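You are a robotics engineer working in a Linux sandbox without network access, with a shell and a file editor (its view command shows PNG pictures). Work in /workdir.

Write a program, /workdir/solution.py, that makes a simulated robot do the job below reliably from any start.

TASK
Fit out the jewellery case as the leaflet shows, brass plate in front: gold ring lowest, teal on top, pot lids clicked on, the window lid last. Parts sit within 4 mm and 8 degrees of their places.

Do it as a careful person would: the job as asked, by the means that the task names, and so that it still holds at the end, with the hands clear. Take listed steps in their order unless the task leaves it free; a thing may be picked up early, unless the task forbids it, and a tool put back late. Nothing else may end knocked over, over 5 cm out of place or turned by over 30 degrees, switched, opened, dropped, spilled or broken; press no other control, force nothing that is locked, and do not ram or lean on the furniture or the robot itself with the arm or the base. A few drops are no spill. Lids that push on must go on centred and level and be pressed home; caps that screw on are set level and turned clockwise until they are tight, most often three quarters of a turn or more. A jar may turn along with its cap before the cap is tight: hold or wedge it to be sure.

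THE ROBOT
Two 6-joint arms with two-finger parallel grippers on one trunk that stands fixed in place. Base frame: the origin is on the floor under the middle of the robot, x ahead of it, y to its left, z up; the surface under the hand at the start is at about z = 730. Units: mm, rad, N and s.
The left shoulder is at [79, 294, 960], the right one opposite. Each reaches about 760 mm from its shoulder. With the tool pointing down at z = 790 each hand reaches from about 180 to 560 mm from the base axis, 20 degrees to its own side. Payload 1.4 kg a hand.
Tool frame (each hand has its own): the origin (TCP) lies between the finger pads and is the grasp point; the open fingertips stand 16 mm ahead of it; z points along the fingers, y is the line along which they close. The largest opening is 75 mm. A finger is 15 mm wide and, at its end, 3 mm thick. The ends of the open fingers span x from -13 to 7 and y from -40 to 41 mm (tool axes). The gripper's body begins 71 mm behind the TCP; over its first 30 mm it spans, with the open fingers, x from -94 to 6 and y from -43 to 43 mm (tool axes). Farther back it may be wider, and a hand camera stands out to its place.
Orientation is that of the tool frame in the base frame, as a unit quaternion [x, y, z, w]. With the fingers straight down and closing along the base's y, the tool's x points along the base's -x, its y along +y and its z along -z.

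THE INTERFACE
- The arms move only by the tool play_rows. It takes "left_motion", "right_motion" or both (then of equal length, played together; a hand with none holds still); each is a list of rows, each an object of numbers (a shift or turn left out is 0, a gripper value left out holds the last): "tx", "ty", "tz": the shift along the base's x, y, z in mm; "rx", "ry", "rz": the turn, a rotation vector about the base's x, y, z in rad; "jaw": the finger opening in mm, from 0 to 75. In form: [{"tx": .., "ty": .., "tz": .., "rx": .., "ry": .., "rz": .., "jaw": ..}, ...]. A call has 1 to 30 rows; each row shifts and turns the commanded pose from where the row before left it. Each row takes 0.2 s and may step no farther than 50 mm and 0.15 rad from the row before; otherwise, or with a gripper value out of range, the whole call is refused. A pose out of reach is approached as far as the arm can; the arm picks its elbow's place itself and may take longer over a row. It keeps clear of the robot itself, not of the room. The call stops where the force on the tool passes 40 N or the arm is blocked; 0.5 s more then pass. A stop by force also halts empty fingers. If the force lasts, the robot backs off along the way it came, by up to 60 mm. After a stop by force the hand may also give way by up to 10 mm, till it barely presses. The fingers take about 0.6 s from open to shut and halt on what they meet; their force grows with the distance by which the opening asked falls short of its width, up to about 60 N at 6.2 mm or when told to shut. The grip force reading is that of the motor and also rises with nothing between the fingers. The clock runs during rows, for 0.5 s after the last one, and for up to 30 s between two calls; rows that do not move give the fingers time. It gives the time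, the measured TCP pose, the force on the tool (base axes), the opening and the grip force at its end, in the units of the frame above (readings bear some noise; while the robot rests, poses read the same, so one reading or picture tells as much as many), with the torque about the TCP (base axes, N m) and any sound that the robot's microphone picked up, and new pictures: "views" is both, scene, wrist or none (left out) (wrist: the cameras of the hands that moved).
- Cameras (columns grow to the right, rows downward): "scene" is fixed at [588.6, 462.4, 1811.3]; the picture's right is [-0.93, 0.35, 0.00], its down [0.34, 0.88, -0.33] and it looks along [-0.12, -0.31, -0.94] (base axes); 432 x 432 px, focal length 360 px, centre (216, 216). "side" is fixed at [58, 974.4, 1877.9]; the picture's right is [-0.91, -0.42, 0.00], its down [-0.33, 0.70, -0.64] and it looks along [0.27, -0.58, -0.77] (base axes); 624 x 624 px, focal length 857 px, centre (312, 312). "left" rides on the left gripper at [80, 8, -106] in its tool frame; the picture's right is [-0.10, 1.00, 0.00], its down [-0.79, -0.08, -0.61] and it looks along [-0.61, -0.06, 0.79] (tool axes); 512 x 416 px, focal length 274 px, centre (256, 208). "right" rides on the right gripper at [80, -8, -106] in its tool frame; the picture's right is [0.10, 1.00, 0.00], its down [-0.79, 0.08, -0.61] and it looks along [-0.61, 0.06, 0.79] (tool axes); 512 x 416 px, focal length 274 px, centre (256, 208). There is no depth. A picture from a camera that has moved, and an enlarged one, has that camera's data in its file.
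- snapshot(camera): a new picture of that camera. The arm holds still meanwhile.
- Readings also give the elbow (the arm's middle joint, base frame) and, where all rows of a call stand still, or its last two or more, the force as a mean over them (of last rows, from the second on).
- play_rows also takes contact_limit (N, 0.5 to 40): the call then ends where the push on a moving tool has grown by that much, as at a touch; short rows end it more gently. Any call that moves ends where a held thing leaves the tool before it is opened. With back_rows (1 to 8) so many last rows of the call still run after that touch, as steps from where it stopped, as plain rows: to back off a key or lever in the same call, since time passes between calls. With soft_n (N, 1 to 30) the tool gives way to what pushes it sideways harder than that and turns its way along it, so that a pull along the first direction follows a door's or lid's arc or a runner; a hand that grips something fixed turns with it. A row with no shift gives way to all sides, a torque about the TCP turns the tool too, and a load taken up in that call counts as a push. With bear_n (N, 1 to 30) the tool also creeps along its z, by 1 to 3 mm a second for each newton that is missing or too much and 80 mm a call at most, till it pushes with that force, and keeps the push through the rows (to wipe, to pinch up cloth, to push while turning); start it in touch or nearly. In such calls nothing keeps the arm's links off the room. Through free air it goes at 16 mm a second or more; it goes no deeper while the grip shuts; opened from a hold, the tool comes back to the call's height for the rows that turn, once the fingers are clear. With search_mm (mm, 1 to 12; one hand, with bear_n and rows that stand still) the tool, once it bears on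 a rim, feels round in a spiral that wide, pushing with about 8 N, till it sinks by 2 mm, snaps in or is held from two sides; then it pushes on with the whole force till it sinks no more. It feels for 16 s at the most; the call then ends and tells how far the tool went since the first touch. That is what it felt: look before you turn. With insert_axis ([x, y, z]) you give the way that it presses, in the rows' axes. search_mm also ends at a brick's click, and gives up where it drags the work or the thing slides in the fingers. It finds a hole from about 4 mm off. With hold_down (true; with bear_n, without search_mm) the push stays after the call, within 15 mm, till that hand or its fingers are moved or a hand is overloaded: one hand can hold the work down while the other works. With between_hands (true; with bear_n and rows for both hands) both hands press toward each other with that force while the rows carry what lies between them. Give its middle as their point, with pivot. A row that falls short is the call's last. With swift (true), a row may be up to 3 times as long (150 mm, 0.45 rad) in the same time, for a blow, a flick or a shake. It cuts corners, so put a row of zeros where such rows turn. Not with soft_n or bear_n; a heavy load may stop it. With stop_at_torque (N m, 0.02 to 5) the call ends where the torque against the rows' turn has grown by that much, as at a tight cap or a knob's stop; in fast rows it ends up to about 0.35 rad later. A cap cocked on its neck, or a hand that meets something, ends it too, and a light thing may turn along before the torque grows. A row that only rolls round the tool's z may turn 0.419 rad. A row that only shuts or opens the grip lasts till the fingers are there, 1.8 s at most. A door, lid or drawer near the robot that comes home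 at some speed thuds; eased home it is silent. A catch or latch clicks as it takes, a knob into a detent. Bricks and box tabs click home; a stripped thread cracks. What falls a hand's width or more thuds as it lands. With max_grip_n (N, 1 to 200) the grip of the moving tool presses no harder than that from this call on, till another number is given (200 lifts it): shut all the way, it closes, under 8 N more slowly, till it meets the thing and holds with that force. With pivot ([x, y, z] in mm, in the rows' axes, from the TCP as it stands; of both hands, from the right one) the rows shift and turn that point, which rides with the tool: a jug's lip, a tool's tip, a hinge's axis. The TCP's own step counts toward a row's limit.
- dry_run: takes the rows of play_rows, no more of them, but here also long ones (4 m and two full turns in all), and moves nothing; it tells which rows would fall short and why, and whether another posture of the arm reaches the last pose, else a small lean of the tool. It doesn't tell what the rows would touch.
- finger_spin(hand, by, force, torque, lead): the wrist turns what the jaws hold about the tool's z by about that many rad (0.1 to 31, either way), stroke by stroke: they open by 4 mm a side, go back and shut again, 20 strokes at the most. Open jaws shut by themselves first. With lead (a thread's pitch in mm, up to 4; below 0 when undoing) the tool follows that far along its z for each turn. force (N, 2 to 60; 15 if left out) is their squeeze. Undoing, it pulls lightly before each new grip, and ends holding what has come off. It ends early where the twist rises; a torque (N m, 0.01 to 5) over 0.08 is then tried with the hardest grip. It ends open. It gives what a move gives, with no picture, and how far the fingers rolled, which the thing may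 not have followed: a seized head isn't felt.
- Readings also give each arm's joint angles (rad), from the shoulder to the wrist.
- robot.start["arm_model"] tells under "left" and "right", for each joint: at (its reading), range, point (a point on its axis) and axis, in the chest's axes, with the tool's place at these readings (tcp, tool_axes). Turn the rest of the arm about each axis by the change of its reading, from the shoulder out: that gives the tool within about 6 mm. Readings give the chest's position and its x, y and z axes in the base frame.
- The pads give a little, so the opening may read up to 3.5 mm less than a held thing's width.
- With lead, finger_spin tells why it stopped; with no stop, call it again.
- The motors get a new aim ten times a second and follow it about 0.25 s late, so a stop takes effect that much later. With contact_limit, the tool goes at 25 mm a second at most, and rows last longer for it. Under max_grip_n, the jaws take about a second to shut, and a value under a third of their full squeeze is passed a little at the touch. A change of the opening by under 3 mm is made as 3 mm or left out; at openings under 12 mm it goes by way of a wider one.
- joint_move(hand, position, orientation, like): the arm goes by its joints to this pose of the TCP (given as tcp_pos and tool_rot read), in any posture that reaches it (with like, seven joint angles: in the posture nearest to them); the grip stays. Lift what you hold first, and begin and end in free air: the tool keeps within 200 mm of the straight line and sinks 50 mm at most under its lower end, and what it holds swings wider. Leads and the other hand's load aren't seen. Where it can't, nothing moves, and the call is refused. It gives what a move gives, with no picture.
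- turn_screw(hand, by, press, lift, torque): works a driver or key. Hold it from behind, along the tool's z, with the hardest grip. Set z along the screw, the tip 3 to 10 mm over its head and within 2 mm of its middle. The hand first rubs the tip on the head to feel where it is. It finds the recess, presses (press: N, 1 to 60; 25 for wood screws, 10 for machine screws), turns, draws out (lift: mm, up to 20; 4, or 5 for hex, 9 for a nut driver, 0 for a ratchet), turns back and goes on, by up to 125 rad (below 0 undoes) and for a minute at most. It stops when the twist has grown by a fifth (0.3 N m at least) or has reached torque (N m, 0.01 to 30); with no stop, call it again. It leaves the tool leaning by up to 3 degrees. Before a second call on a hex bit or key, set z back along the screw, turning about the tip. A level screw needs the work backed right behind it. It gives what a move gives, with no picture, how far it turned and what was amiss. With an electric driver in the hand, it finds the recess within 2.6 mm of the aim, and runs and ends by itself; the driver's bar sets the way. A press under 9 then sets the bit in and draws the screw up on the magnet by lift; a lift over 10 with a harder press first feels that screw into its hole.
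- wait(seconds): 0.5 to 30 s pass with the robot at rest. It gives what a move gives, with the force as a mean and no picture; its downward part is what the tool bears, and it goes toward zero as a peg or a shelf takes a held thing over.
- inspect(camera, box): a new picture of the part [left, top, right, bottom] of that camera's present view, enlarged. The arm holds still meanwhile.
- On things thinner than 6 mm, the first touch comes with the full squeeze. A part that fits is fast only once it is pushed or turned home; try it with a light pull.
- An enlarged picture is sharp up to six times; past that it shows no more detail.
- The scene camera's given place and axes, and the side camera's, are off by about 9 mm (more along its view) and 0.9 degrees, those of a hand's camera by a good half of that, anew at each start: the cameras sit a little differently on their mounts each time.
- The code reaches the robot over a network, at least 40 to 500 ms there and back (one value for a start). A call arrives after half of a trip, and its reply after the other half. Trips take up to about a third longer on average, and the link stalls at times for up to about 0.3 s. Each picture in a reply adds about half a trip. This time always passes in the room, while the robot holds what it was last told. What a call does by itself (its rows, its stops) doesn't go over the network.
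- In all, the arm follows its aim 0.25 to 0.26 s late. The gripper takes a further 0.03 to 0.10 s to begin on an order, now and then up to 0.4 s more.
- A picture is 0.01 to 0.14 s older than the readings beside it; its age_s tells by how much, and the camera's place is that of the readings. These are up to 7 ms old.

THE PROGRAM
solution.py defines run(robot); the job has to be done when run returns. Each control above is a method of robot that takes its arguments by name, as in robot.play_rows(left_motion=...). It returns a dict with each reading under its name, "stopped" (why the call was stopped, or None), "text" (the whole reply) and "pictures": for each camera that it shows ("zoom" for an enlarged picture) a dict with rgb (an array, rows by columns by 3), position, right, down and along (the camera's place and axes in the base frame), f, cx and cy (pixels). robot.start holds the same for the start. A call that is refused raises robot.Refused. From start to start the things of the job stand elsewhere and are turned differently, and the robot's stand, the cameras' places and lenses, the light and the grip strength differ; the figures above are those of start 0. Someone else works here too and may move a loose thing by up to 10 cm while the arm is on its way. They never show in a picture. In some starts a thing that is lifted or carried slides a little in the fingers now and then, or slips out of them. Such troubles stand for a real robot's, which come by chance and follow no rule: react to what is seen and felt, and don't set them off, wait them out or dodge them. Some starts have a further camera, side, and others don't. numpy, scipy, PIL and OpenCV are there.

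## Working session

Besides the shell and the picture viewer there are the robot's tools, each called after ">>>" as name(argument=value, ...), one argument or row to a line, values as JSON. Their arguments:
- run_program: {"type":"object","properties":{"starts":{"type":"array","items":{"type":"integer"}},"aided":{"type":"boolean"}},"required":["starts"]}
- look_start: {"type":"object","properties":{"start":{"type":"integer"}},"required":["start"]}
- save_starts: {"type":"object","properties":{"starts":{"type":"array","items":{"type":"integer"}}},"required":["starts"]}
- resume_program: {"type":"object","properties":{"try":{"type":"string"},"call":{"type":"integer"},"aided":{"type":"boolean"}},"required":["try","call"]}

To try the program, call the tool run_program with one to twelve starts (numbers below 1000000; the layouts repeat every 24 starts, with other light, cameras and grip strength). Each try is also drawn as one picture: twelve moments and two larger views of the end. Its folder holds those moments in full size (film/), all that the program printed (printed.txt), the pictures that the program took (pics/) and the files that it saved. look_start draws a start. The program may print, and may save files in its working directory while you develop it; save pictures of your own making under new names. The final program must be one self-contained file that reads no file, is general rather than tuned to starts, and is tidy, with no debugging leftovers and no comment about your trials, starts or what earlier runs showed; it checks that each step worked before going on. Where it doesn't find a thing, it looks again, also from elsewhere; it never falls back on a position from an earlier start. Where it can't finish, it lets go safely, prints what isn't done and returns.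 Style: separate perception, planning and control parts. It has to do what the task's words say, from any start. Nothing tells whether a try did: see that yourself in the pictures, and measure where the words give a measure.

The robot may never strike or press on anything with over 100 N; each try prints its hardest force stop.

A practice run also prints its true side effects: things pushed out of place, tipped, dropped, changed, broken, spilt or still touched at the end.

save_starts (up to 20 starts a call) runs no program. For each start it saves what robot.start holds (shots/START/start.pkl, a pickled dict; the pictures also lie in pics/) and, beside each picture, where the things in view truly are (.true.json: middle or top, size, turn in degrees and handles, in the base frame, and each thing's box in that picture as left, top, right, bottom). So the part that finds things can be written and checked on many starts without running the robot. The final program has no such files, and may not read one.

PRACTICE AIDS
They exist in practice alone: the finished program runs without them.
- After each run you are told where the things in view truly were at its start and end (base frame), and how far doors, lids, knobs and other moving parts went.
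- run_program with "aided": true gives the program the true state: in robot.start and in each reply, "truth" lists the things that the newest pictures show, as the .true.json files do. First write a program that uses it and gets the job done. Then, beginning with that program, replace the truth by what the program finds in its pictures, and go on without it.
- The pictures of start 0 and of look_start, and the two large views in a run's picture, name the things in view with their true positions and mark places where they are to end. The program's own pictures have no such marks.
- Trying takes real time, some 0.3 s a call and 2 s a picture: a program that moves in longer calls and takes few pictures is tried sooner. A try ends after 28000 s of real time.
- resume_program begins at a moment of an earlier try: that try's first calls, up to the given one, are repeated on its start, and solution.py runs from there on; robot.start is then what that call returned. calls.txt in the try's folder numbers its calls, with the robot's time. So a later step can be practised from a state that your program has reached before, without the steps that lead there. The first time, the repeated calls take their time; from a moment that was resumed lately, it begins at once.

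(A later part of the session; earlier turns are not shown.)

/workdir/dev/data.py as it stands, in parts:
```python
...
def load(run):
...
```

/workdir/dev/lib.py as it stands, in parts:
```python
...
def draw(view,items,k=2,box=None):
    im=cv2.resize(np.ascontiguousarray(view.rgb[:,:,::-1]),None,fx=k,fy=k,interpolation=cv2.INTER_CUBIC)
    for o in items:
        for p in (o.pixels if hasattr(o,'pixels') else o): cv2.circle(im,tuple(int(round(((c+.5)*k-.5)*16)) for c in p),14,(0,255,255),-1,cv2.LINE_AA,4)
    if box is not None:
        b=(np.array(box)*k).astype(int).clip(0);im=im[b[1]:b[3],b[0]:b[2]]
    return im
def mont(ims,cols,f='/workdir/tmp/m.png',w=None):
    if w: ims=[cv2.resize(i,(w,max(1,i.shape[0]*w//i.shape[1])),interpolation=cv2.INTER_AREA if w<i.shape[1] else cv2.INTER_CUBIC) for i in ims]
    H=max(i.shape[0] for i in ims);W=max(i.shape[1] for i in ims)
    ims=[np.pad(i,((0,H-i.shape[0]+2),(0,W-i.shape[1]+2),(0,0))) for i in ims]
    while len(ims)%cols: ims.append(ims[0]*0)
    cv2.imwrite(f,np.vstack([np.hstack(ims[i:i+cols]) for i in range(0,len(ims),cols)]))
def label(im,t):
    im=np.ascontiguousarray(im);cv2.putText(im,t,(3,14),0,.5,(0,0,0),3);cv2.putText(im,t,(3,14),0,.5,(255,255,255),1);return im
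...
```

```bash
cd /workdir && cat src/50_plan.py src/60_hand.py
```

```text
# ============================================================================ planning

CRUISE = MAT + 74
Move = namedtuple('Move', 'hand grasp start opening release halt cost')


def bearing(hand, point):
    way = point - hand.kinematics.base
    return np.arctan2(way[1], way[0])


def view_poses(hand, point, distances, leans, scene, floor=CRUISE):
    """Safe postures in which the camera sees a point clear of the fingers: joint angles and cameras."""
    poses = []
    for yaw, lean, side in grid(span(1.5, 0.375), leans, span(0.4, 0.4)):
        axes = tool_axes(yaw + bearing(hand, point), lean, side)
        for distance, above in grid(distances, [0.25, 0.42]):
            poses.append(shift(point - apply(axes @ hand.calibration.mount, distance * unit(np.array([0, -above, 1])))) @ axes)
    poses = np.array(poses)
    q, room = hand.kinematics.solve(poses)
    skin = apply(poses, Gripper(75).skin()[::2])
    safe = (room > 0.14) & (skin[..., 2].min(1) > floor) & (skin[..., 0].min(1) > 90) & (scene.leaflet_room(skin).min(1) > 25)
    return q[safe], poses[safe] @ hand.calibration.mount


def lookout(hand, point, distance, scene, unlike=None):
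    """A posture for a steep look at a point from about so far, if possible not from the place unlike."""
    q, cameras = view_poses(hand, point, distance * np.array([1, 1.25, 1.55]), np.arange(-0.4, 0.8, 0.15), scene)
    if not len(q):
        return None
    way = cameras[:, :3, 3] - point
    cost = 3 * norm(way[:, :2], axis=1) / way[:, 2] + 3 * norm(way, axis=1) / distance + 0.5 * np.abs(q - hand.q).sum(1)
    if unlike is not None:
        cost -= np.minimum(norm(cameras[:, :3, 3] - unlike, axis=1), 150) / 30
    return q[cost.argmin()]


def calibration_tour(hand, scene, count):
    """Postures that differ as much as they can and all show the case from safely above."""
    options = view_poses(hand, apply(scene.case, [0, 0, 30]), [230, 300, 380], [-0.15, 0.1, 0.35, 0.6], scene, MAT + 120)[0]
    chosen, scale = [hand.q], np.array([1, 1.5, 1.2, 1.2, 2, 0.6])
    while len(chosen) <= count:
        chosen.append(options[norm((options[:, None] - chosen) * scale, axis=2).min(1).argmax()])
    tour, rest = chosen[:1], chosen[1:]
    while rest:
        tour.append(rest.pop(int(np.argmin(np.abs(np.array(rest) - tour[-1]).max(1)))))
    return tour[1:]


def straight(start, goal):
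    """Poses along the straight way from one pose to another."""
    step = difference(goal, start)
    count = int(max(norm(step[:3]) / 8, norm(step[3:]) / 0.05)) + 1
    return [nudged(start, step * (k + 1) / count) for k in range(count)]


def route(hand, goal, scene, load=np.zeros((0, 3))):
    """Poses along a way to the goal: up, across at a safe height and clear of the leaflet, and down."""
    points = np.vstack([Gripper(75).skin(), load])

    def lifted(pose):
        return shift(Z * max(0, CRUISE - apply(pose, points)[:, 2].min())) @ pose

    first, last = lifted(hand.pose), lifted(goal)
    ends = [hand.kinematics.confined(hand.kinematics.solve(pose)[0]) for pose in (first, last)]
    across = np.array([lifted(hand.kinematics.pose(q)) for q in np.linspace(*ends, 25)[1:-1]])
    ramp = np.minimum(np.arange(1, 24), np.arange(23, 0, -1)).clip(0, 4) / 4
    for _ in range(4):
        lack = np.maximum(30 * ramp - scene.leaflet_room(apply(across, points)).min(1), 0)
        across[:, 0, 3] -= np.maximum(lack, gaussian_filter1d(1.5 * lack, 2.5) * ramp)
    return straight(hand.pose, first) + list(across) + [last] + straight(last, goal)


def posture_costs(hand, tools):
    """How awkward it is for an arm to hold its tool at each pose and to lift it from there."""
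    q, room = hand.kinematics.solve(tools)
    room = np.minimum(room, hand.kinematics.solve(shift(Z * 70) @ tools)[1] + 0.05)
    slant = np.arccos(np.clip(-tools[..., 2, 2], -1, 1))
    cost = 1.5 * slant ** 2 + 40 * np.maximum(0.35 - room, 0) ** 2 + 0.1 * q[..., 5] ** 2 + 0.5 * q[..., 4] ** 2
    return np.where((room > 0.03) & (slant < 1.0), cost, np.inf)


def crowding_costs(tools, opening, scene, part, ground):
    """How nearly the hand, opened so far, touches other things at each tool pose."""
    skin = Gripper(opening).skin()
    margin = np.interp(skin[:, 2], [-70, -20], [5, 0])
    points = apply(tools, skin)
    above = (points[..., 2] - ground - margin).min(1)
    cost = np.where(above > -0.5, 0.1 * np.maximum(3 - above, 0) ** 2, np.inf)
    leaflet = scene.leaflet_room(points).min(1)
    cost += np.where(leaflet > 3, 0.004 * np.maximum(25 - leaflet, 0) ** 2, np.inf)
    row, column = np.nonzero((points[..., 2] < MAT + 70) & np.isfinite(cost)[:, None])
    points = points[row, column]
    for body in scene.bodies(but=part):
        wanted = 4.0 if Body(CASE, scene.case).distance(body.pose[None, :3, 3], 60)[0] < 45 else 10.0
        near = np.flatnonzero(np.abs(points[:, :2] - body.pose[:2, 3]).max(1) < norm(body.high[:2]) + 16)
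        room = np.full(len(tools), wanted)
        np.minimum.at(room, row[near], body.distance(points[near], 16) - margin[column[near]])
        cost += np.where(room > 0.05 * wanted, 4 * (1 - room / wanted) ** 2, np.inf)
    return cost


def release_opening(width):
    return min(max(width + 4, 13), 75)


def pick_openings(width):
    """Openings with which to come down on a thing, each with its cost."""
    return [(min(width + 20, 75), 0.0), (min(width + 10, 75), 1.0), (release_opening(width), 3.0)]


def grasp_table(hand, scene, part, variants, openings, ground):
    """For each grasp of a part its least cost over some (pose, cost) variants, with that pose and opening."""
    grasps = part.kind.grasps
    poses = np.array([pose @ twin for pose, _ in variants for twin in part.kind.twins])
    tools = poses[:, None] @ np.array([grasp.pose for grasp in grasps])
    base = posture_costs(hand, tools) + np.repeat([cost for _, cost in variants], len(part.kind.twins))[:, None]
    widths = np.array([grasp.width for grasp in grasps])
    cost, chosen = np.full(base.shape, np.inf), np.zeros(base.shape)
    for width in np.unique(widths):
        for opening, extra in openings(width):
            todo = (base + extra < cost.min(0)) & (widths == width)
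            if todo.any():
                fresh = np.full(base.shape, np.inf)
                fresh[todo] = base[todo] + extra + crowding_costs(tools[todo], opening, scene, part, ground)
                cost, chosen = np.minimum(cost, fresh), np.where(fresh < cost, opening, chosen)
    best, columns = cost.argmin(0), np.arange(len(grasps))
    return cost[best, columns], poses[best], chosen[best, columns]


def lowest(shape, pose):
    return apply(pose, shape.hull)[:, 2].min()


def pick_variants(part):
    """The part's pose, and for light loose blocks also poses into which closing fingers will ease it."""
    variants = [(part.pose, 0.0)]
    if part.kind in (ROLL, PILLOW) and not part.inside:
        centre = apply(part.pose, [0, 0, 18])
        variants += [(turn(Z * angle * DEG, centre) @ part.pose, 0.22 * abs(angle)) for angle in (10, -10, 20, -20)]
        if tilt_of(part.pose) < 0.5:
            variants += [(part.pose @ turn(X * angle * DEG, 20 * Z), 0.25 * abs(angle)) for angle in (8, -8, 14, -14)]
    return variants


def halts(hands, scene, part, count=4):
    """Roomy spots on the mat, near to both arms, where a part can be put down for a new grasp."""
    spots = apply(scene.table, grid(np.arange(-185, 90, 15), np.arange(-410, 420, 15), [0]))
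    spots[:, 2] = MAT
    room = np.min([body.distance(spots + Z * height, 90) for body in scene.bodies(but=part) for height in (6, 20)], axis=0)
    room -= norm(part.shape.hull[:, :2], axis=1).max()
    reach = np.max([norm(spots[:, :2] - hand.kinematics.base[:2], axis=1) for hand in hands], axis=0)
    cost = np.where(room > 10, np.maximum(reach, 460) / 40 - np.minimum(room, 45) / 12, np.inf)
    chosen = []
    while len(chosen) < count and np.isfinite(cost.min()):
        chosen.append(spots[cost.argmin()])
        cost[norm(spots - chosen[-1], axis=1) < 50] = np.inf
    return chosen


def destination(scene, part):
    """Where a part belongs now: in the case, and in line with the part that it goes onto."""
    pose = scene.case @ part.place
    if part.onto:
        pose[:2, 3] = part.onto.pose[:2, 3]
    return pose


def plan_move(hands, scene, part):
    """The next move on the cheapest way of a part to its place: straight there, or to a halt for a new grasp."""
    def tables(variants, openings, ground):
        return [np.array(column) for column in zip(*(grasp_table(hand, scene, part, variants, openings, ground) for hand in hands))]

    def releasing(width):
        return [(release_opening(width), 0.0)]

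    goal, own = destination(scene, part), np.array([grasp.cost for grasp in part.kind.grasps])
    pick, starts, openings = tables(pick_variants(part), pick_openings, lowest(part.shape, part.pose))
    onward, releases, _ = tables([(goal @ pose, cost) for pose, cost in part.kind.releases], releasing, MAT)
    halting = np.zeros(onward.shape, bool)
    if (pick + own + onward).min() > onward.min() + 4.5:
        rests = part.kind.rests if tilt_of(part.pose) > 0.7 else part.kind.rests[:1]
        tipped = UPRIGHT + (rocked((0, 10.5, 0), (12, 20), 0.1) if len(rests) > 1 else [])
        stops = []
        for spot, rest in itertools.product(halts(hands, scene, part, 5 - len(rests)), rests):
            upright = tilt_of(rest) < 0.1
            for yaw in [0] if part.kind.round else np.arange(0, 180 if upright else 360, 30) * DEG:
                pose = standing(*spot, yaw) @ rest
                put = tables([(pose @ change, cost) for change, cost in (tipped if upright else UPRIGHT)], releasing, MAT)
                stops.append((put, tables([(pose, 0.0)], pick_openings, MAT)[0]))
        for _ in rests:
            known = onward.copy()
            for (put, poses, _), again in stops:
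                via = put + 3 + (again + own + known).min()
                better = via < onward
                onward[better], releases[better], halting[better] = via[better], poses[better], True
    total = pick + own + onward
    best = np.unravel_index(total.argmin(), total.shape)
    if not np.isfinite(total[best]):
        raise Trouble(f'no arm can take the {part.name} and bring it to its place')
    return Move(hands[best[0]], part.kind.grasps[best[1]], inverse(part.pose) @ starts[best], openings[best],
                releases[best] if halting[best] else inverse(goal) @ releases[best], halting[best], total[best])

# ============================================================================ control

class Hand:
    """One arm with its gripper and camera. It is steered joint by joint, ahead of each joint's friction."""

    ROW_KEYS = ('tx', 'ty', 'tz', 'rx', 'ry', 'rz')

    def __init__(self, robot, side):
        self.robot, self.side = robot, side
        self.kinematics = Kinematics(robot.start, side)
        self.calibration = Calibration(self.kinematics, robot.start, side)
        self.friction = Friction(self.kinematics)
        self.motor = self.aim = self.kinematics.motor_angles(robot.start, side)
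        self.slack = np.zeros(6)
        self.reply, self.picture = robot.start, robot.start['pictures'][side]

    @property
    def q(self):
        return self.calibration.links(self.motor, self.slack)

    @property
    def pose(self):
        return self.kinematics.pose(self.q)

    @property
    def gap(self):
        return self.reply[f'{self.side}_finger_gap']

    def view(self):
        """What the hand's camera sees now."""
        if self.picture is None:
            self.picture = self.robot.snapshot(camera=self.side)['pictures'][self.side]
        return View(self.picture, self.pose @ self.calibration.mount, Body(Gripper(self.gap), self.pose))

    def aim_for(self, q, direction):
        """The motor aims that bring the links to q, moving in the given directions (0: stay)."""
        motor = q - self.calibration.bias(q - self.calibration.offset) + self.calibration.play * direction
        return motor + self.friction.lead(q, direction)

    def play(self, aims, direction=np.zeros(6), jaw=None, look=False, **options):
        """Send one row for each set of motor aims, and take in the readings."""
        aims = [self.kinematics.confined(aim) for aim in aims]
        rows, pose = [], self.kinematics.pose(self.aim)
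        for aim in aims:
            goal = self.kinematics.pose(aim)
            step, pose = difference(goal, pose), goal
            parts = int(max(norm(step[:3]) / 49, norm(step[3:]) / 0.148)) + 1
            rows += [dict(zip(self.ROW_KEYS, (step / parts).tolist())) for _ in range(parts)]
        if jaw is not None:
            rows[0]['jaw'] = float(np.clip(jaw, 0, 75))
        for first in range(0, len(rows), 30):
            shown = {'views': 'wrist'} if look and first + 30 >= len(rows) else {}
            self.reply = self.robot.play_rows(**{f'{self.side}_motion': rows[first:first + 30]}, **shown, **options)
            if self.reply['stopped']:
                break
        motor = self.kinematics.motor_angles(self.reply, self.side)
        drifted = np.clip(self.slack + (motor - self.motor) / np.maximum(self.calibration.play, 5e-4), -1, 1)
        self.motor, self.aim, self.slack = motor, aims[-1], np.where(direction, direction, drifted)
        self.picture = (self.reply.get('pictures') or {}).get(self.side)
        if self.reply['stopped']:
            raise Trouble(f'the {self.side} arm was stopped: {self.reply["stopped"]}')

    def follow(self, path, speed=32.0, free=True, **options):
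        """Move along a list of joint angles at about so many mm a row, easing in at the end."""
        path = np.array([self.q, *path])
        poses = [self.kinematics.pose(q) for q in path]
        steps = np.array([difference(b, a) for a, b in itertools.pairwise(poses)])
        lengths = np.r_[0, np.cumsum(np.max([norm(steps[:, :3], axis=1), 280 * norm(steps[:, 3:], axis=1),
                                             200 * np.abs(np.diff(path, axis=0)).max(1)], axis=0) + 1e-6)]
        left, stride = [0.0], min(speed, 3.0)
        while left[-1] + 1.3 * stride < lengths[-1]:
            left.append(left[-1] + stride)
            stride = min(speed, stride * 1.9)
        rows = np.array([np.interp(lengths[-1] - np.array(left[::-1]), lengths, column) for column in path.T]).T
        aims, direction, mark, run = [], np.zeros(6), path[0], np.zeros(6)
        for q in rows:
            moved = np.abs(q - mark) > 0.002
            heading = np.where(moved, np.sign(q - mark), direction)
            run = np.where(heading == direction, run, 0) + np.abs(q - mark) * moved
            direction, mark = heading, np.where(moved, q, mark)
            aims.append(self.aim_for(q, direction))
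        self.play(aims + aims[-1:], direction * (run > 0.006), **options)
        if free:
            self.friction.learn(self.q, direction * (run > 0.015), self.aim - self.motor)

    def line(self, goal, start=None):
        """Joint angles along the straight way of the tool to a pose."""
        start = self.pose if start is None else start
        step = difference(goal, start)
        count = int(max(norm(step[:3]) / 8, norm(step[3:]) / 0.05)) + 1
        return self.kinematics.solve(np.array([nudged(start, step * (k + 1) / count) for k in range(count)]))[0]

    def swing(self, q, **options):
        """Move by the joints, the shortest way."""
        self.follow(np.linspace(self.q, q, 12)[1:], **options)

    def set_jaw(self, opening, **options):
        self.play([self.aim], jaw=opening, **options)

    def trim(self, goal, point, tolerance, tries=4):
        """Bring a point that rides with the tool to where it is at the goal, with as few joints as will do.

        The tolerance is for the shift of that point and for the turn, in base axes. The light wrist
        joints make finer steps than the arm, so they are preferred.
        """
        local, last = apply(inverse(self.pose), point), np.zeros(6)
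        for attempt in range(tries + 1):
            q, pose = self.q, self.pose
            error = np.r_[apply(goal, local) - apply(pose, local), difference(goal, pose)[3:]] / tolerance
            if np.abs(error).max() < 1 or attempt == tries:
                return np.abs(error).max() < 1
            rows = self.kinematics.jacobian(q, apply(pose, local)) / np.array(tolerance)[:, None]
            for joints in ([3, 4, 5], [1, 3, 4, 5], [0, 1, 3, 4, 5], [1, 2, 3, 4, 5], [0, 1, 2, 3, 4, 5]):
                step = np.zeros(6)
                step[joints] = np.linalg.lstsq(rows[:, joints], error, rcond=None)[0]
                if np.abs(error - rows @ step).max() < 0.75:
                    break
            step[np.abs(rows * step).max(0) < 0.3] = 0
            direction = np.sign(step)
            fresh = self.aim_for(q + step, direction * np.where(np.abs(step) < 0.008, 0.9, 1.0))
            aim = np.where((direction == last) & (direction != 0), self.aim + step, fresh)
            # The robot ignores very small steps, so the shoulder is rocked within its friction on the way.
            rock = np.eye(6)[1] * -0.012 * (direction[1] or 1)
            self.play([aim + rock, aim, aim])
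            last = direction
```

```bash
cd /workdir && cat dev/lib.py dev/data.py dev/plan24.py dev/t2.py dev/t3.py; ls runs runs/014_start0 | head -80
```

```text
import glob,pickle,sys,time,json
for _f in sorted(glob.glob('/workdir/src/*.py')): exec(compile(open(_f).read(),_f,'exec'))
np.set_printoptions(precision=2,suppress=True,linewidth=200)
def draw(view,items,k=2,box=None):
    im=cv2.resize(np.ascontiguousarray(view.rgb[:,:,::-1]),None,fx=k,fy=k,interpolation=cv2.INTER_CUBIC)
    for o in items:
        for p in (o.pixels if hasattr(o,'pixels') else o): cv2.circle(im,tuple(int(round(((c+.5)*k-.5)*16)) for c in p),14,(0,255,255),-1,cv2.LINE_AA,4)
    if box is not None:
        b=(np.array(box)*k).astype(int).clip(0);im=im[b[1]:b[3],b[0]:b[2]]
    return im
def mont(ims,cols,f='/workdir/tmp/m.png',w=None):
    if w: ims=[cv2.resize(i,(w,max(1,i.shape[0]*w//i.shape[1])),interpolation=cv2.INTER_AREA if w<i.shape[1] else cv2.INTER_CUBIC) for i in ims]
    H=max(i.shape[0] for i in ims);W=max(i.shape[1] for i in ims)
    ims=[np.pad(i,((0,H-i.shape[0]+2),(0,W-i.shape[1]+2),(0,0))) for i in ims]
    while len(ims)%cols: ims.append(ims[0]*0)
    cv2.imwrite(f,np.vstack([np.hstack(ims[i:i+cols]) for i in range(0,len(ims),cols)]))
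def label(im,t):
    im=np.ascontiguousarray(im);cv2.putText(im,t,(3,14),0,.5,(0,0,0),3);cv2.putText(im,t,(3,14),0,.5,(255,255,255),1);return im
def bundle(make,x0,xsig,groups,iters=4,reach=3,log=print):
    """groups: list of dict(views=[(view,arg,others)],pose,expected,prior); make(x,arg)->Shape"""
    x=np.array(x0,float);n=len(x);xsig=np.array(xsig,float)
    for it in range(iters):
        rc=reach[it] if np.ndim(reach) else reach
        H=np.diag(xsig**-2);b=H@(np.array(x0)-x);parts=[];res=[]
        for g in groups:
            A=[];T=[];W=[]
            for v,arg,others in g['views']:
                o=v.outline(make(x,arg),g['pose'],others)
                if len(o.points)<5: continue
                off,w=v.edges_near(o.pixels,o.normals,rc);sg=rc/2-.55
                ag=w*np.exp(-.5*(off/sg)**2);sh=ag/(ag.sum(1,keepdims=True)+.15);ww=sh.sum(1);t=(sh*off).sum(1)/(ww+1e-9)
                Jp=v.sensitivity(o.points,o.normals,g['pose'][:3,3]);Jx=np.zeros((len(t),n))
                for k in range(n):
                    xx=x.copy();xx[k]+=1e-3;o2=v.outline(make(xx,arg),g['pose'],others)
                    d=o2.pixels[None]-o.pixels[:,None];j=norm(d,axis=2).argmin(1);d=d[np.arange(len(j)),j]
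                    Jx[:,k]=np.where(norm(d,axis=1)<.05,(d*o.normals).sum(1)/1e-3,0)
                A.append(np.c_[Jx,Jp]);T.append(t);W.append(ww);res.append((t,ww))
            if not A: parts.append(None);continue
            A=np.vstack(A);T=np.concatenate(T);W=np.concatenate(W)/1.4**2
            N=A.T@(A*W[:,None]);r=A.T@(W*T);N[n:,n:]+=g['prior'];r[n:]+=g['prior']@difference(g['expected'],g['pose'])
            Ci=np.linalg.inv(N[n:,n:]);H+=N[:n,:n]-N[:n,n:]@Ci@N[n:,:n];b+=r[:n]-N[:n,n:]@Ci@r[n:];parts.append((Ci,N[n:,:n],r[n:]))
        dx=np.linalg.solve(H,b);x+=dx
        for g,p in zip(groups,parts):
            if p: g['pose']=nudged(g['pose'],p[0]@(p[2]-p[1]@dx))
        t=np.concatenate([r[0] for r in res]);w=np.concatenate([r[1] for r in res])
        log(it,'rms',round(np.sqrt((w*t*t).sum()/w.sum()),3),'w',round(w.mean(),2),x)
    log('sd',np.sqrt(np.diag(np.linalg.inv(H))))
    return x
exec(open('/workdir/dev/lib.py').read())
def load(run):
    start,log,devs,case,truth=pickle.load(open(f'/workdir/runs/{run}/log.pkl','rb'))
    cal={}
    for s,d in zip(('left','right'),devs):
        k=Kinematics(start,s);cal[s]=Calibration(k,start,s);cal[s].adopt(d)
    views=[]
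    for tag,s,pic,motor,slack,gap in log:
        c=cal[s];pose=c.kinematics.pose(c.links(motor,slack))
        v=View(pic,pose@c.mount,Body(Gripper(gap),pose));v.tag=tag;v.side=s;views.append(v)
    return views,case,truth
exec(open('/workdir/dev/lib.py').read())
class FH:
    def __init__(s,st,side): s.side=side;s.kinematics=Kinematics(st,side)
def scene_of(n):
    st=pickle.load(open(f'/workdir/shots/{n}/start.pkl','rb'));T={}
    for f in glob.glob(f'/workdir/shots/{n}/pics/*.true.json'):
        for t in json.load(open(f))['things']: T[(t['name'],tuple(t['centre']))]=t
    T=list(T.values());c=[t for t in T if 'case' in t['name']][0]
    sc=Scene(standing(c['centre'][0]+1,c['centre'][1],MAT,(c['yaw']+90)*DEG))
    sc.rack=Body(RACK,sc.case@shift([-150,280,0]))
    for p in sc.parts:
        if p.kind is POT_LID: p.pose=sc.case@shift([-150,{'red':-185,'green':-272,'white':-358}[p.colour],0]);continue
        key={'ring post':'post','ring roll':'roll'}.get(p.name,p.name).split()
        t=[t for t in T if all(k in t['name'].split() for k in key)]
        if not t: print('missing',p.name);p.pose=sc.case@shift([-100,-300,0]);continue
        t=t[0];T.remove(t);yaw=t['yaw']*DEG+(np.pi/2 if p.kind in(ROLL,WINDOW_LID) else 0)
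        p.pose=standing(*t['centre'][:2],t['foot_top_z'][0],yaw)
        if p.kind is ROLL and t['foot_top_z'][1]-t['foot_top_z'][0]<28: p.pose=p.pose@ROLL.rests[1]
    return st,sc
def describe(m,p,sc):
    t=p.pose@m.start@m.grasp.pose;g=(m.release if m.halt else destination(sc,p)@m.release)
    rel='halt(%d,%d)t%d'%(*g[:2,3],tilt_of(g)/DEG) if m.halt else 'h%d t%d'%(lowest(p.shape,m.release)+.5,tilt_of(m.release)/DEG+.5)
    mis=min(norm(difference(m.start@tw,np.eye(4))[3:]) for tw in p.kind.twins)/DEG
    return '%s%s w%d o%d s%d/%d%s %s c%.1f'%(m.hand.side[0].upper(),'',m.grasp.width,m.opening,np.arccos(-t[2,2])/DEG+.5,np.arccos(-(g@m.grasp.pose)[2,2])/DEG+.5,' mis%d'%mis if mis>1 else '',rel,m.cost)
if __name__=='__main__':
  verbose=len(sys.argv)<4
  for n in map(int,sys.argv[1:]):
    st,sc=scene_of(n);hands=[FH(st,s) for s in('left','right')];t0=time.time();out=[];cnt=0
    for p in sc.parts:
        line=[];c0=0
        try:
            for k in range(4):
                m=plan_move(hands,sc,p);line.append(describe(m,p,sc));cnt+=1;c0=max(c0,m.cost-4*m.halt)
                if not m.halt: break
                g=m.release
                if tilt_of(g)<.7: g=standing(*g[:2,3],MAT,yaw_of(g))
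                p.pose=g
        except Trouble as e: line.append('FAIL');c0=99
        p.pose=destination(sc,p);p.inside=True
        if verbose or c0>9.5: out.append('   %s: %s'%(p.name,' | '.join(line)))
    print(n,sc.case[:2,3],cnt,'moves %.0fs'%(time.time()-t0));print('\n'.join(out),flush=True)

def lookout(hand, point, distance, yaws, leans, case=None):
    best=[]
    skin=Gripper(75).skin()
    for yaw,lean,side in grid(yaws,leans,[0,.25,-.25]):
        pose=aimed_at(hand,tool_axes(yaw+bearing(hand,point),lean,side),point,distance)
        q,room=hand.kinematics.solve(pose);body=apply(pose,skin)
        if room>.12 and body[:,2].min()>MAT+72 and pose[0,3]>170 and (case is None or (body[:,0]-case[0,3]-.25*(body[:,2]-MAT)).max()<95):
            best.append((abs(yaw-yaws[0])+1.5*abs(lean-leans[0])+2*abs(side),q))
    return min(best,key=lambda t:t[0])[1] if best else None

def run(robot):
    out=open('out.txt','w');t0=time.time()
    def P(*x): print(*x,file=out,flush=True)
    hands=[Hand(robot,s) for s in('left','right')];L,R=hands;cals=[h.calibration for h in hands]
    log=[];truth={}
    def note(r):
        for t in r.get('truth') or []:
            truth[(t['name'],tuple(np.round(np.array(t['centre'][:2])/8)))]=t
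    note(robot.start)
    def park(h):
        sg=1 if h is L else -1
        h.swing(h.kinematics.solve(shift([250,sg*560,1000])@tool_axes(sg*.9,.1))[0])
    def keep(tag,h,pic=None): log.append((tag,h.side,pic or h.picture,h.motor,h.slack,h.gap));note(h.reply)
    def zoom(tag,h,c,r):
        v=h.view();px=v.project(c+grid(*[[-r,r]]*3)*[1,1,.6]);lo=px.min(0).clip(0,v.size-20).astype(int);hi=px.max(0).clip(20,v.size).astype(int)
        keep(tag+' z',h,robot.inspect(camera=h.side,box=[*lo.tolist(),*hi.tolist()])['pictures']['zoom'])
    park(R)
    c=np.array([490,130,MAT+30])
    case=None
    for h in hands:
        if h is R: park(L);c=apply(case,[0,0,30])
        for d in (400,360,440,480,520,560):
            q=lookout(h,c,d,[0,.3,-.3],[.15,0,.3,.45,.6,.75])
            if q is not None: break
        for k in range(6):
            if k==1: tour=calibration_tour(h,case,5)
            if k: q=tour[k-1]
            h.swing(q,jaw=(75,55,35)[k%3],look=True);err=(h.q-q)*1e3
            v=h.view();t1=time.time();ff=find_fingers(v,h)
            if ff.support>.5: h.calibration.finger_sightings.append(sighting_of(h,v,ff,[.3,.3,.3,.002,.002,.002]))
            if case is None:
                f=find_case(v,standing(490,130,MAT),180,.2);case=standing(*f.pose[:2,3],MAT,yaw_of(f.pose))
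            else: f=find_case(v,case,60 if k<1 else 30 if k<3 else 15,.1 if k<3 else 0)
            d=difference(f.pose,case)
            if f.support>.5 and f.count>150: h.calibration.case_sightings.append(sighting_of(h,v,f,[.4,.4,.4,.0015,.0015,.0015]))
            t2=time.time();case=calibrate(cals,case)
            P(h.side,k,'err',err,'fing %.2f case %.2f %d'%(ff.support,f.support,f.count),d*[1,1,1,1e3,1e3,1e3],case[:3,3],'%.1f %.1f'%(t2-t1,time.time()-t2))
            keep('cal',h)
        cal=h.calibration;P(norm(cal.misses(case),axis=1));P(cal.offset*1e3,cal.flex*1e3,cal.play*1e3,difference(cal.mount,cal.nominal)*[1,1,1,1e3,1e3,1e3]);P(h.friction.terms.T*1e3)
        for p in ([(560,150),(560,450),(300,480),(300,180)] if h is L else [(560,-120),(300,-100),(300,-400),(560,-400)]):
            q=lookout(h,np.r_[p,MAT],340,[0,.3,-.3],[0,-.15,-.3,.15,.3,.45],case)
            if q is None: P('no view',p);continue
            h.swing(q,jaw=0,look=True);keep('survey',h)
        def pick(n):
            ts=[t for t in truth.values() if n in t['name']]
            return min(ts,key=lambda t:norm(np.array(t['centre'])-h.kinematics.base)) if ts else None
        for n,r in ([('window lid',0),('short div',0),('post',32),('gold band',20)] if h is L else [('red earring',32),('pillow',45),('roll',45)]):
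            t=pick(n)
            if not t: P('no truth',n);continue
            cs=[np.array(t['centre'])]
            if 'red' in n: cs.append(np.r_[cs[0][0]-110,cs[0][1],742])
            for j,c in enumerate(cs):
              for yaws,leans in (([0,.3,-.3],[-.2,0,.2,.4]),([1.2,.9,.6],[-.45,-.3,-.15,0,.2]),([-1.2,-.9,-.6],[-.45,-.3,-.15,0,.2])):
                for dist in ((235,270,310) if r else (290,330)):
                    q=lookout(h,c,dist,yaws,leans,case)
                    if q is not None: break
                if q is None: P('no view',n,yaws);continue
                h.swing(q,jaw=75,look=True);keep(n+str(j),h)
                zoom(n+str(j),h,c,(r if not j else 70) or 45)
    pickle.dump((robot.start,log,[c.deviations for c in cals],case,list(truth.values())),open('log.pkl','wb'))
    P(time.time()-t0,h.reply['time'])

def lookout(hand, point, distance, yaws, leans, case=None):
    best=[]
    skin=Gripper(75).skin()
    for yaw,lean,side in grid(yaws,leans,[0,.25,-.25]):
        pose=aimed_at(hand,tool_axes(yaw+bearing(hand,point),lean,side),point,distance)
        q,room=hand.kinematics.solve(pose);body=apply(pose,skin)
        if room>.12 and body[:,2].min()>MAT+72 and pose[0,3]>170 and (case is None or (body[:,0]-case[0,3]-.25*(body[:,2]-MAT)).max()<95):
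            best.append((abs(yaw-yaws[0])+1.5*abs(lean-leans[0])+2*abs(side),q))
    return min(best,key=lambda t:t[0])[1] if best else None

def run(robot):
    out=open('out.txt','w');t0=time.time()
    def P(*x): print(*x,file=out,flush=True)
    hands=[Hand(robot,s) for s in('left','right')];L,R=hands;cals=[h.calibration for h in hands]
    log=[];truth={}
    def note(r):
        for t in r.get('truth') or []:
            truth[(t['name'],tuple(np.round(np.array(t['centre'][:2])/8)))]=t
    note(robot.start)
    def park(h):
        sg=1 if h is L else -1
        h.swing(h.kinematics.solve(shift([250,sg*560,1000])@tool_axes(sg*.9,.1))[0])
    def keep(tag,h,pic=None): log.append((tag,h.side,pic or h.picture,h.motor,h.slack,h.gap));note(h.reply)
    def zoom(tag,h,c,r):
        v=h.view();px=v.project(c+grid(*[[-r,r]]*3)*[1,1,.6]);lo=px.min(0).clip(0,v.size-20).astype(int);hi=px.max(0).clip(20,v.size).astype(int)
        keep(tag+' z',h,robot.inspect(camera=h.side,box=[*lo.tolist(),*hi.tolist()])['pictures']['zoom'])
    park(R)
    c=np.array([490,130,MAT+30])
    case=None
    for h in hands:
        if h is R: park(L);c=apply(case,[0,0,30])
        for d in (400,360,440,480,520,560):
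            q=lookout(h,c,d,[0,.3,-.3],[.15,0,.3,.45,.6,.75])
            if q is not None: break
        for k in range(6):
            if k==1: tour=calibration_tour(h,case,5)
            if k: q=tour[k-1]
            h.swing(q,jaw=(75,55,35)[k%3],look=True);err=(h.q-q)*1e3
            v=h.view();t1=time.time();ff=find_fingers(v,h)
            if ff.support>.5: h.calibration.finger_sightings.append(sighting_of(h,v,ff,[.3,.3,.3,.002,.002,.002]))
            if case is None:
                f=find_case(v,standing(490,130,MAT),180,.2);case=standing(*f.pose[:2,3],MAT,yaw_of(f.pose))
            else: f=find_case(v,case,60 if k<1 else 30 if k<3 else 15,.1 if k<3 else 0)
            d=difference(f.pose,case)
            if f.support>.5 and f.count>150: h.calibration.case_sightings.append(sighting_of(h,v,f,[.4,.4,.4,.0015,.0015,.0015]))
            t2=time.time();case=calibrate(cals,case)
            P(h.side,k,'err',err,'fing %.2f case %.2f %d'%(ff.support,f.support,f.count),d*[1,1,1,1e3,1e3,1e3],case[:3,3],'%.1f %.1f'%(t2-t1,time.time()-t2))
            keep('cal',h)
        cal=h.calibration;P(norm(cal.misses(case),axis=1));P(cal.offset*1e3,cal.flex*1e3,cal.play*1e3,difference(cal.mount,cal.nominal)*[1,1,1,1e3,1e3,1e3]);P(h.friction.terms.T*1e3)
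        skin=Gripper(75).skin()
        targets=[((560,450,755),50),((560,365,745),30),((336,305,758),32),((388,141,740),20),((385,447,750),90),((640,170,850),150)] if h is L else [((513,-181,752),32),((335,-99,754),45),((424,-281,754),45),((392,-195,742),45)]
        if h is R: cal0=case
        for c,r in targets:
            c=np.array(c,float)+(case[:3,3]-[540,170,736])*[1,1,0]
            opts=[]
            for yaw,lean,dist in grid(span(1.5,.25),[.5,.6,.7] if r<100 else [.1,.3],[280,330,380]):
                pose=aimed_at(h,tool_axes(yaw+bearing(h,c),lean),c,dist,.12)
                q,room=h.kinematics.solve(pose);body=apply(pose,skin)
                if room>.12 and body[:,2].min()>MAT+70 and body[:,0].min()>130 and (body[:,0]-case[0,3]-.25*(body[:,2]-MAT)).max()<95: opts.append((yaw,lean,dist,q))
            if not opts: P('none',c);continue
            for key in (lambda o:o[0]-3*o[1]+o[2]/200,lambda o:-o[0]-3*o[1]+o[2]/200):
                q=min(opts,key=key)[3];up=h.kinematics.solve(shift(Z*50)@h.pose)[0];h.follow([up,(up+q)/2-[0,.15,0,0,0,0],q],jaw=75,look=True);keep('side',h);zoom('side',h,c,r)
        if h is L:
            K=np.array([80,80,80,10,10,10.])
            spot=np.array([400,265,MAT])+(case[:3,3]-[540,170,736])*[1,1,0]
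            g=shift(spot+Z*(15.8+8))@tool_axes(0,.2)
            def show(tag):
                r=h.reply;P(tag,'d',difference(h.pose,g)*[1,1,1,1e3,1e3,1e3],'lag',(h.aim-h.motor)*1e3,'F',np.array(r.get('left_mean force',r['left_force'])),np.array(r['left_ft_torque'])*10,r['time'],r['stopped'])
            def raw(rows,**kw):
                h.reply=robot.play_rows(left_motion=rows,**kw);h.motor=h.kinematics.motor_angles(h.reply,'left');P(h.reply['text'][:h.reply['text'].find('time:')],'|',[l for l in h.reply['text'].split(chr(10)) if not l.startswith(('left','right','time','chest'))])
            def hover(tag):
                q=h.kinematics.solve(shift([-15,10,60])@g)[0];q0=h.q;h.follow(h.line(h.kinematics.pose(q)),free=False,jaw=0);P(tag,'err',(h.q-q)*1e3,difference(h.pose,h.kinematics.pose(q))*[1,1,1,1e3,1e3,1e3])
            def sync():
                p=h.kinematics.pose(h.aim);t=h.reply['time']
                h.reply=robot.joint_move(hand='left',position=p[:3,3].tolist(),orientation=Rotation.from_matrix(p[:3,:3]).as_quat().tolist(),like=list(h.reply['left_joint angles']))
                h.motor=h.kinematics.motor_angles(h.reply,'left');show('jm');P(h.reply['time']-t,h.reply['text'][:150])
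            h.swing(h.kinematics.solve(shift(Z*120)@g)[0],jaw=0);hover('h0');h.follow(h.line(g),speed=12);show('at')
            try:
                for dz in range(3,45,4):
                    q=h.kinematics.solve(shift(-Z*dz)@g)[0];d=np.sign(q-h.kinematics.solve(g)[0]);h.play([h.aim_for(q,d)]*4,d);show('plain %d'%dz)
                hover('h1');h.follow(h.line(g),speed=12);h.follow(h.line(shift(-Z*11)@g),speed=4,free=False);show('touch');q=h.q;a0=h.aim
                for F in (2,5,10,15,20,25):
                    a=a0+h.kinematics.jacobian(q)[2]*-F/1e3/K;h.play([(h.aim+a)/2]+[a]*4);show('F %d'%F)
            except Trouble as e: P(e)
            h.play([a0]*3);hover('h2');sync();h.follow(h.line(g),speed=12);show('at');hover('h3');h.follow(h.line(g),speed=12)
            raw([{}]*15,bear_n=12,insert_axis=[0,0,-1]);show('bear');raw([{}]*3);show('after');hover('h4');sync();h.follow(h.line(g),speed=12);hover('h5');h.follow(h.line(g),speed=12);show('at')
            raw([{'tz':-4}]*10,contact_limit=3);show('limit');raw([{}]*3);show('after');hover('h6');sync();h.follow(h.line(g),speed=12);show('at');hover('h7')
            h.follow(h.line(shift(Z*150)@g))
    pickle.dump((robot.start,log,[c.deviations for c in cals],case,list(truth.values())),open('log.pkl','wb'))
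    P(time.time()-t0,h.reply['time'])
runs:
003_start2
004_start8
005_start21
006_start5
007_start0
008_start0
008_start1
008_start2
009_start7
009_start8
010_start23
011_start0
011_start1
012_start0
013_start0
013_start1
013_start2
014_start0
014_start13
014_start3
015_start0

runs/014_start0:
calls.txt
film
film.png
log.pkl
out.txt
pics
printed.txt
solution.py
```

View /workdir/start0/pics/000_side.png

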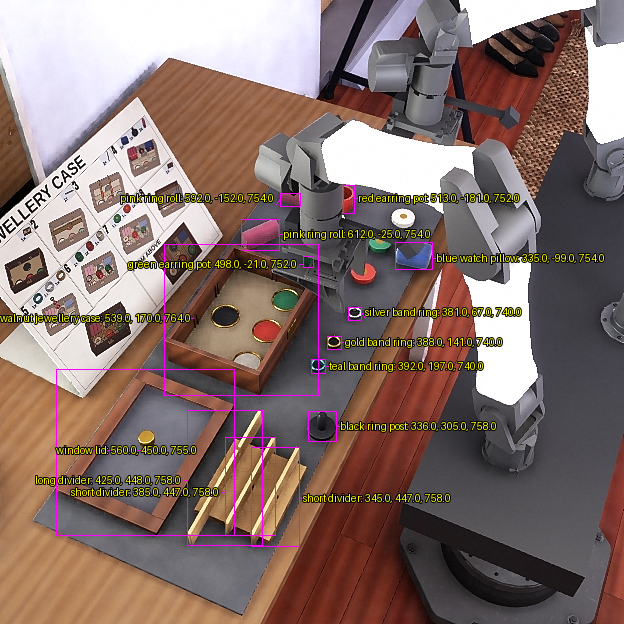

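```bash
cd /workdir && cat > dev/v1.py <<'EOF'
exec(open('/workdir/dev/data.py').read())
views,case,truth=load(sys.argv[1])
print([ (i,v.tag,v.side) for i,v in enumerate(views)])
mont([label(draw(v,[],1),str(i)) for i,v in enumerate(views) if v.tag=='survey'],3)
EOF
rm -f tmp/m.png; python dev/v1.py 014_start13; ls runs/015_start0/pics | head -50
```

```text
[(0, 'cal', 'left'), (1, 'cal', 'left'), (2, 'cal', 'left'), (3, 'cal', 'left'), (4, 'cal', 'left'), (5, 'cal', 'left'), (6, 'survey', 'left'), (7, 'survey', 'left'), (8, 'survey', 'left'), (9, 'survey', 'left'), (10, 'window lid0', 'left'), (11, 'window lid0 z', 'left'), (12, 'window lid0', 'left'), (13, 'window lid0 z', 'left'), (14, 'window lid0', 'left'), (15, 'window lid0 z', 'left'), (16, 'short div0', 'left'), (17, 'short div0 z', 'left'), (18, 'short div0', 'left'), (19, 'short div0 z', 'left'), (20, 'short div0', 'left'), (21, 'short div0 z', 'left'), (22, 'post0', 'left'), (23, 'post0 z', 'left'), (24, 'post0', 'left'), (25, 'post0 z', 'left'), (26, 'post0', 'left'), (27, 'post0 z', 'left'), (28, 'gold band0', 'left'), (29, 'gold band0 z', 'left'), (30, 'gold band0', 'left'), (31, 'gold band0 z', 'left'), (32, 'gold band0', 'left'), (33, 'gold band0 z', 'left'), (34, 'cal', 'right'), (35, 'cal', 'right'), (36, 'cal', 'right'), (37, 'cal', 'right'), (38, 'cal', 'right'), (39, 'cal', 'right'), (40, 'survey', 'right'), (41, 'survey', 'right'), (42, 'survey', 'right'), (43, 'survey', 'right'), (44, 'red earring0', 'right'), (45, 'red earring0 z', 'right'), (46, 'red earring0', 'right'), (47, 'red earring0 z', 'right'), (48, 'red earring0', 'right'), (49, 'red earring0 z', 'right'), (50, 'red earring1', 'right'), (51, 'red earring1 z', 'right'), (52, 'red earring1', 'right'), (53, 'red earring1 z', 'right'), (54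, 'red earring1', 'right'), (55, 'red earring1 z', 'right'), (56, 'pillow0', 'right'), (57, 'pillow0 z', 'right'), (58, 'pillow0', 'right'), (59, 'pillow0 z', 'right'), (60, 'pillow0', 'right'), (61, 'pillow0 z', 'right'), (62, 'roll0', 'right'), (63, 'roll0 z', 'right'), (64, 'roll0', 'right'), (65, 'roll0 z', 'right'), (66, 'roll0', 'right'), (67, 'roll0 z', 'right')]
000_left.json
000_left.png
000_right.json
000_right.png
000_scene.json
000_scene.png
000_side.json
000_side.png
002_left.json
002_left.png
004_left.json
004_left.png
006_left.json
006_left.png
007_left.json
007_left.png
009_left.json
009_left.png
011_left.json
011_left.png
012_left.json
012_left.png
014_zoom.json
014_zoom.png
015_left.json
015_left.png
017_zoom.json
017_zoom.png
020_left.json
020_left.png
021_zoom.json
021_zoom.png
024_left.json
024_left.png
025_zoom.json
025_zoom.png
026_left.json
026_left.png
028_zoom.json
028_zoom.png
029_left.json
029_left.png
031_zoom.json
031_zoom.png
034_left.json
034_left.png
035_zoom.json
035_zoom.png
036_left.json
036_left.png
```

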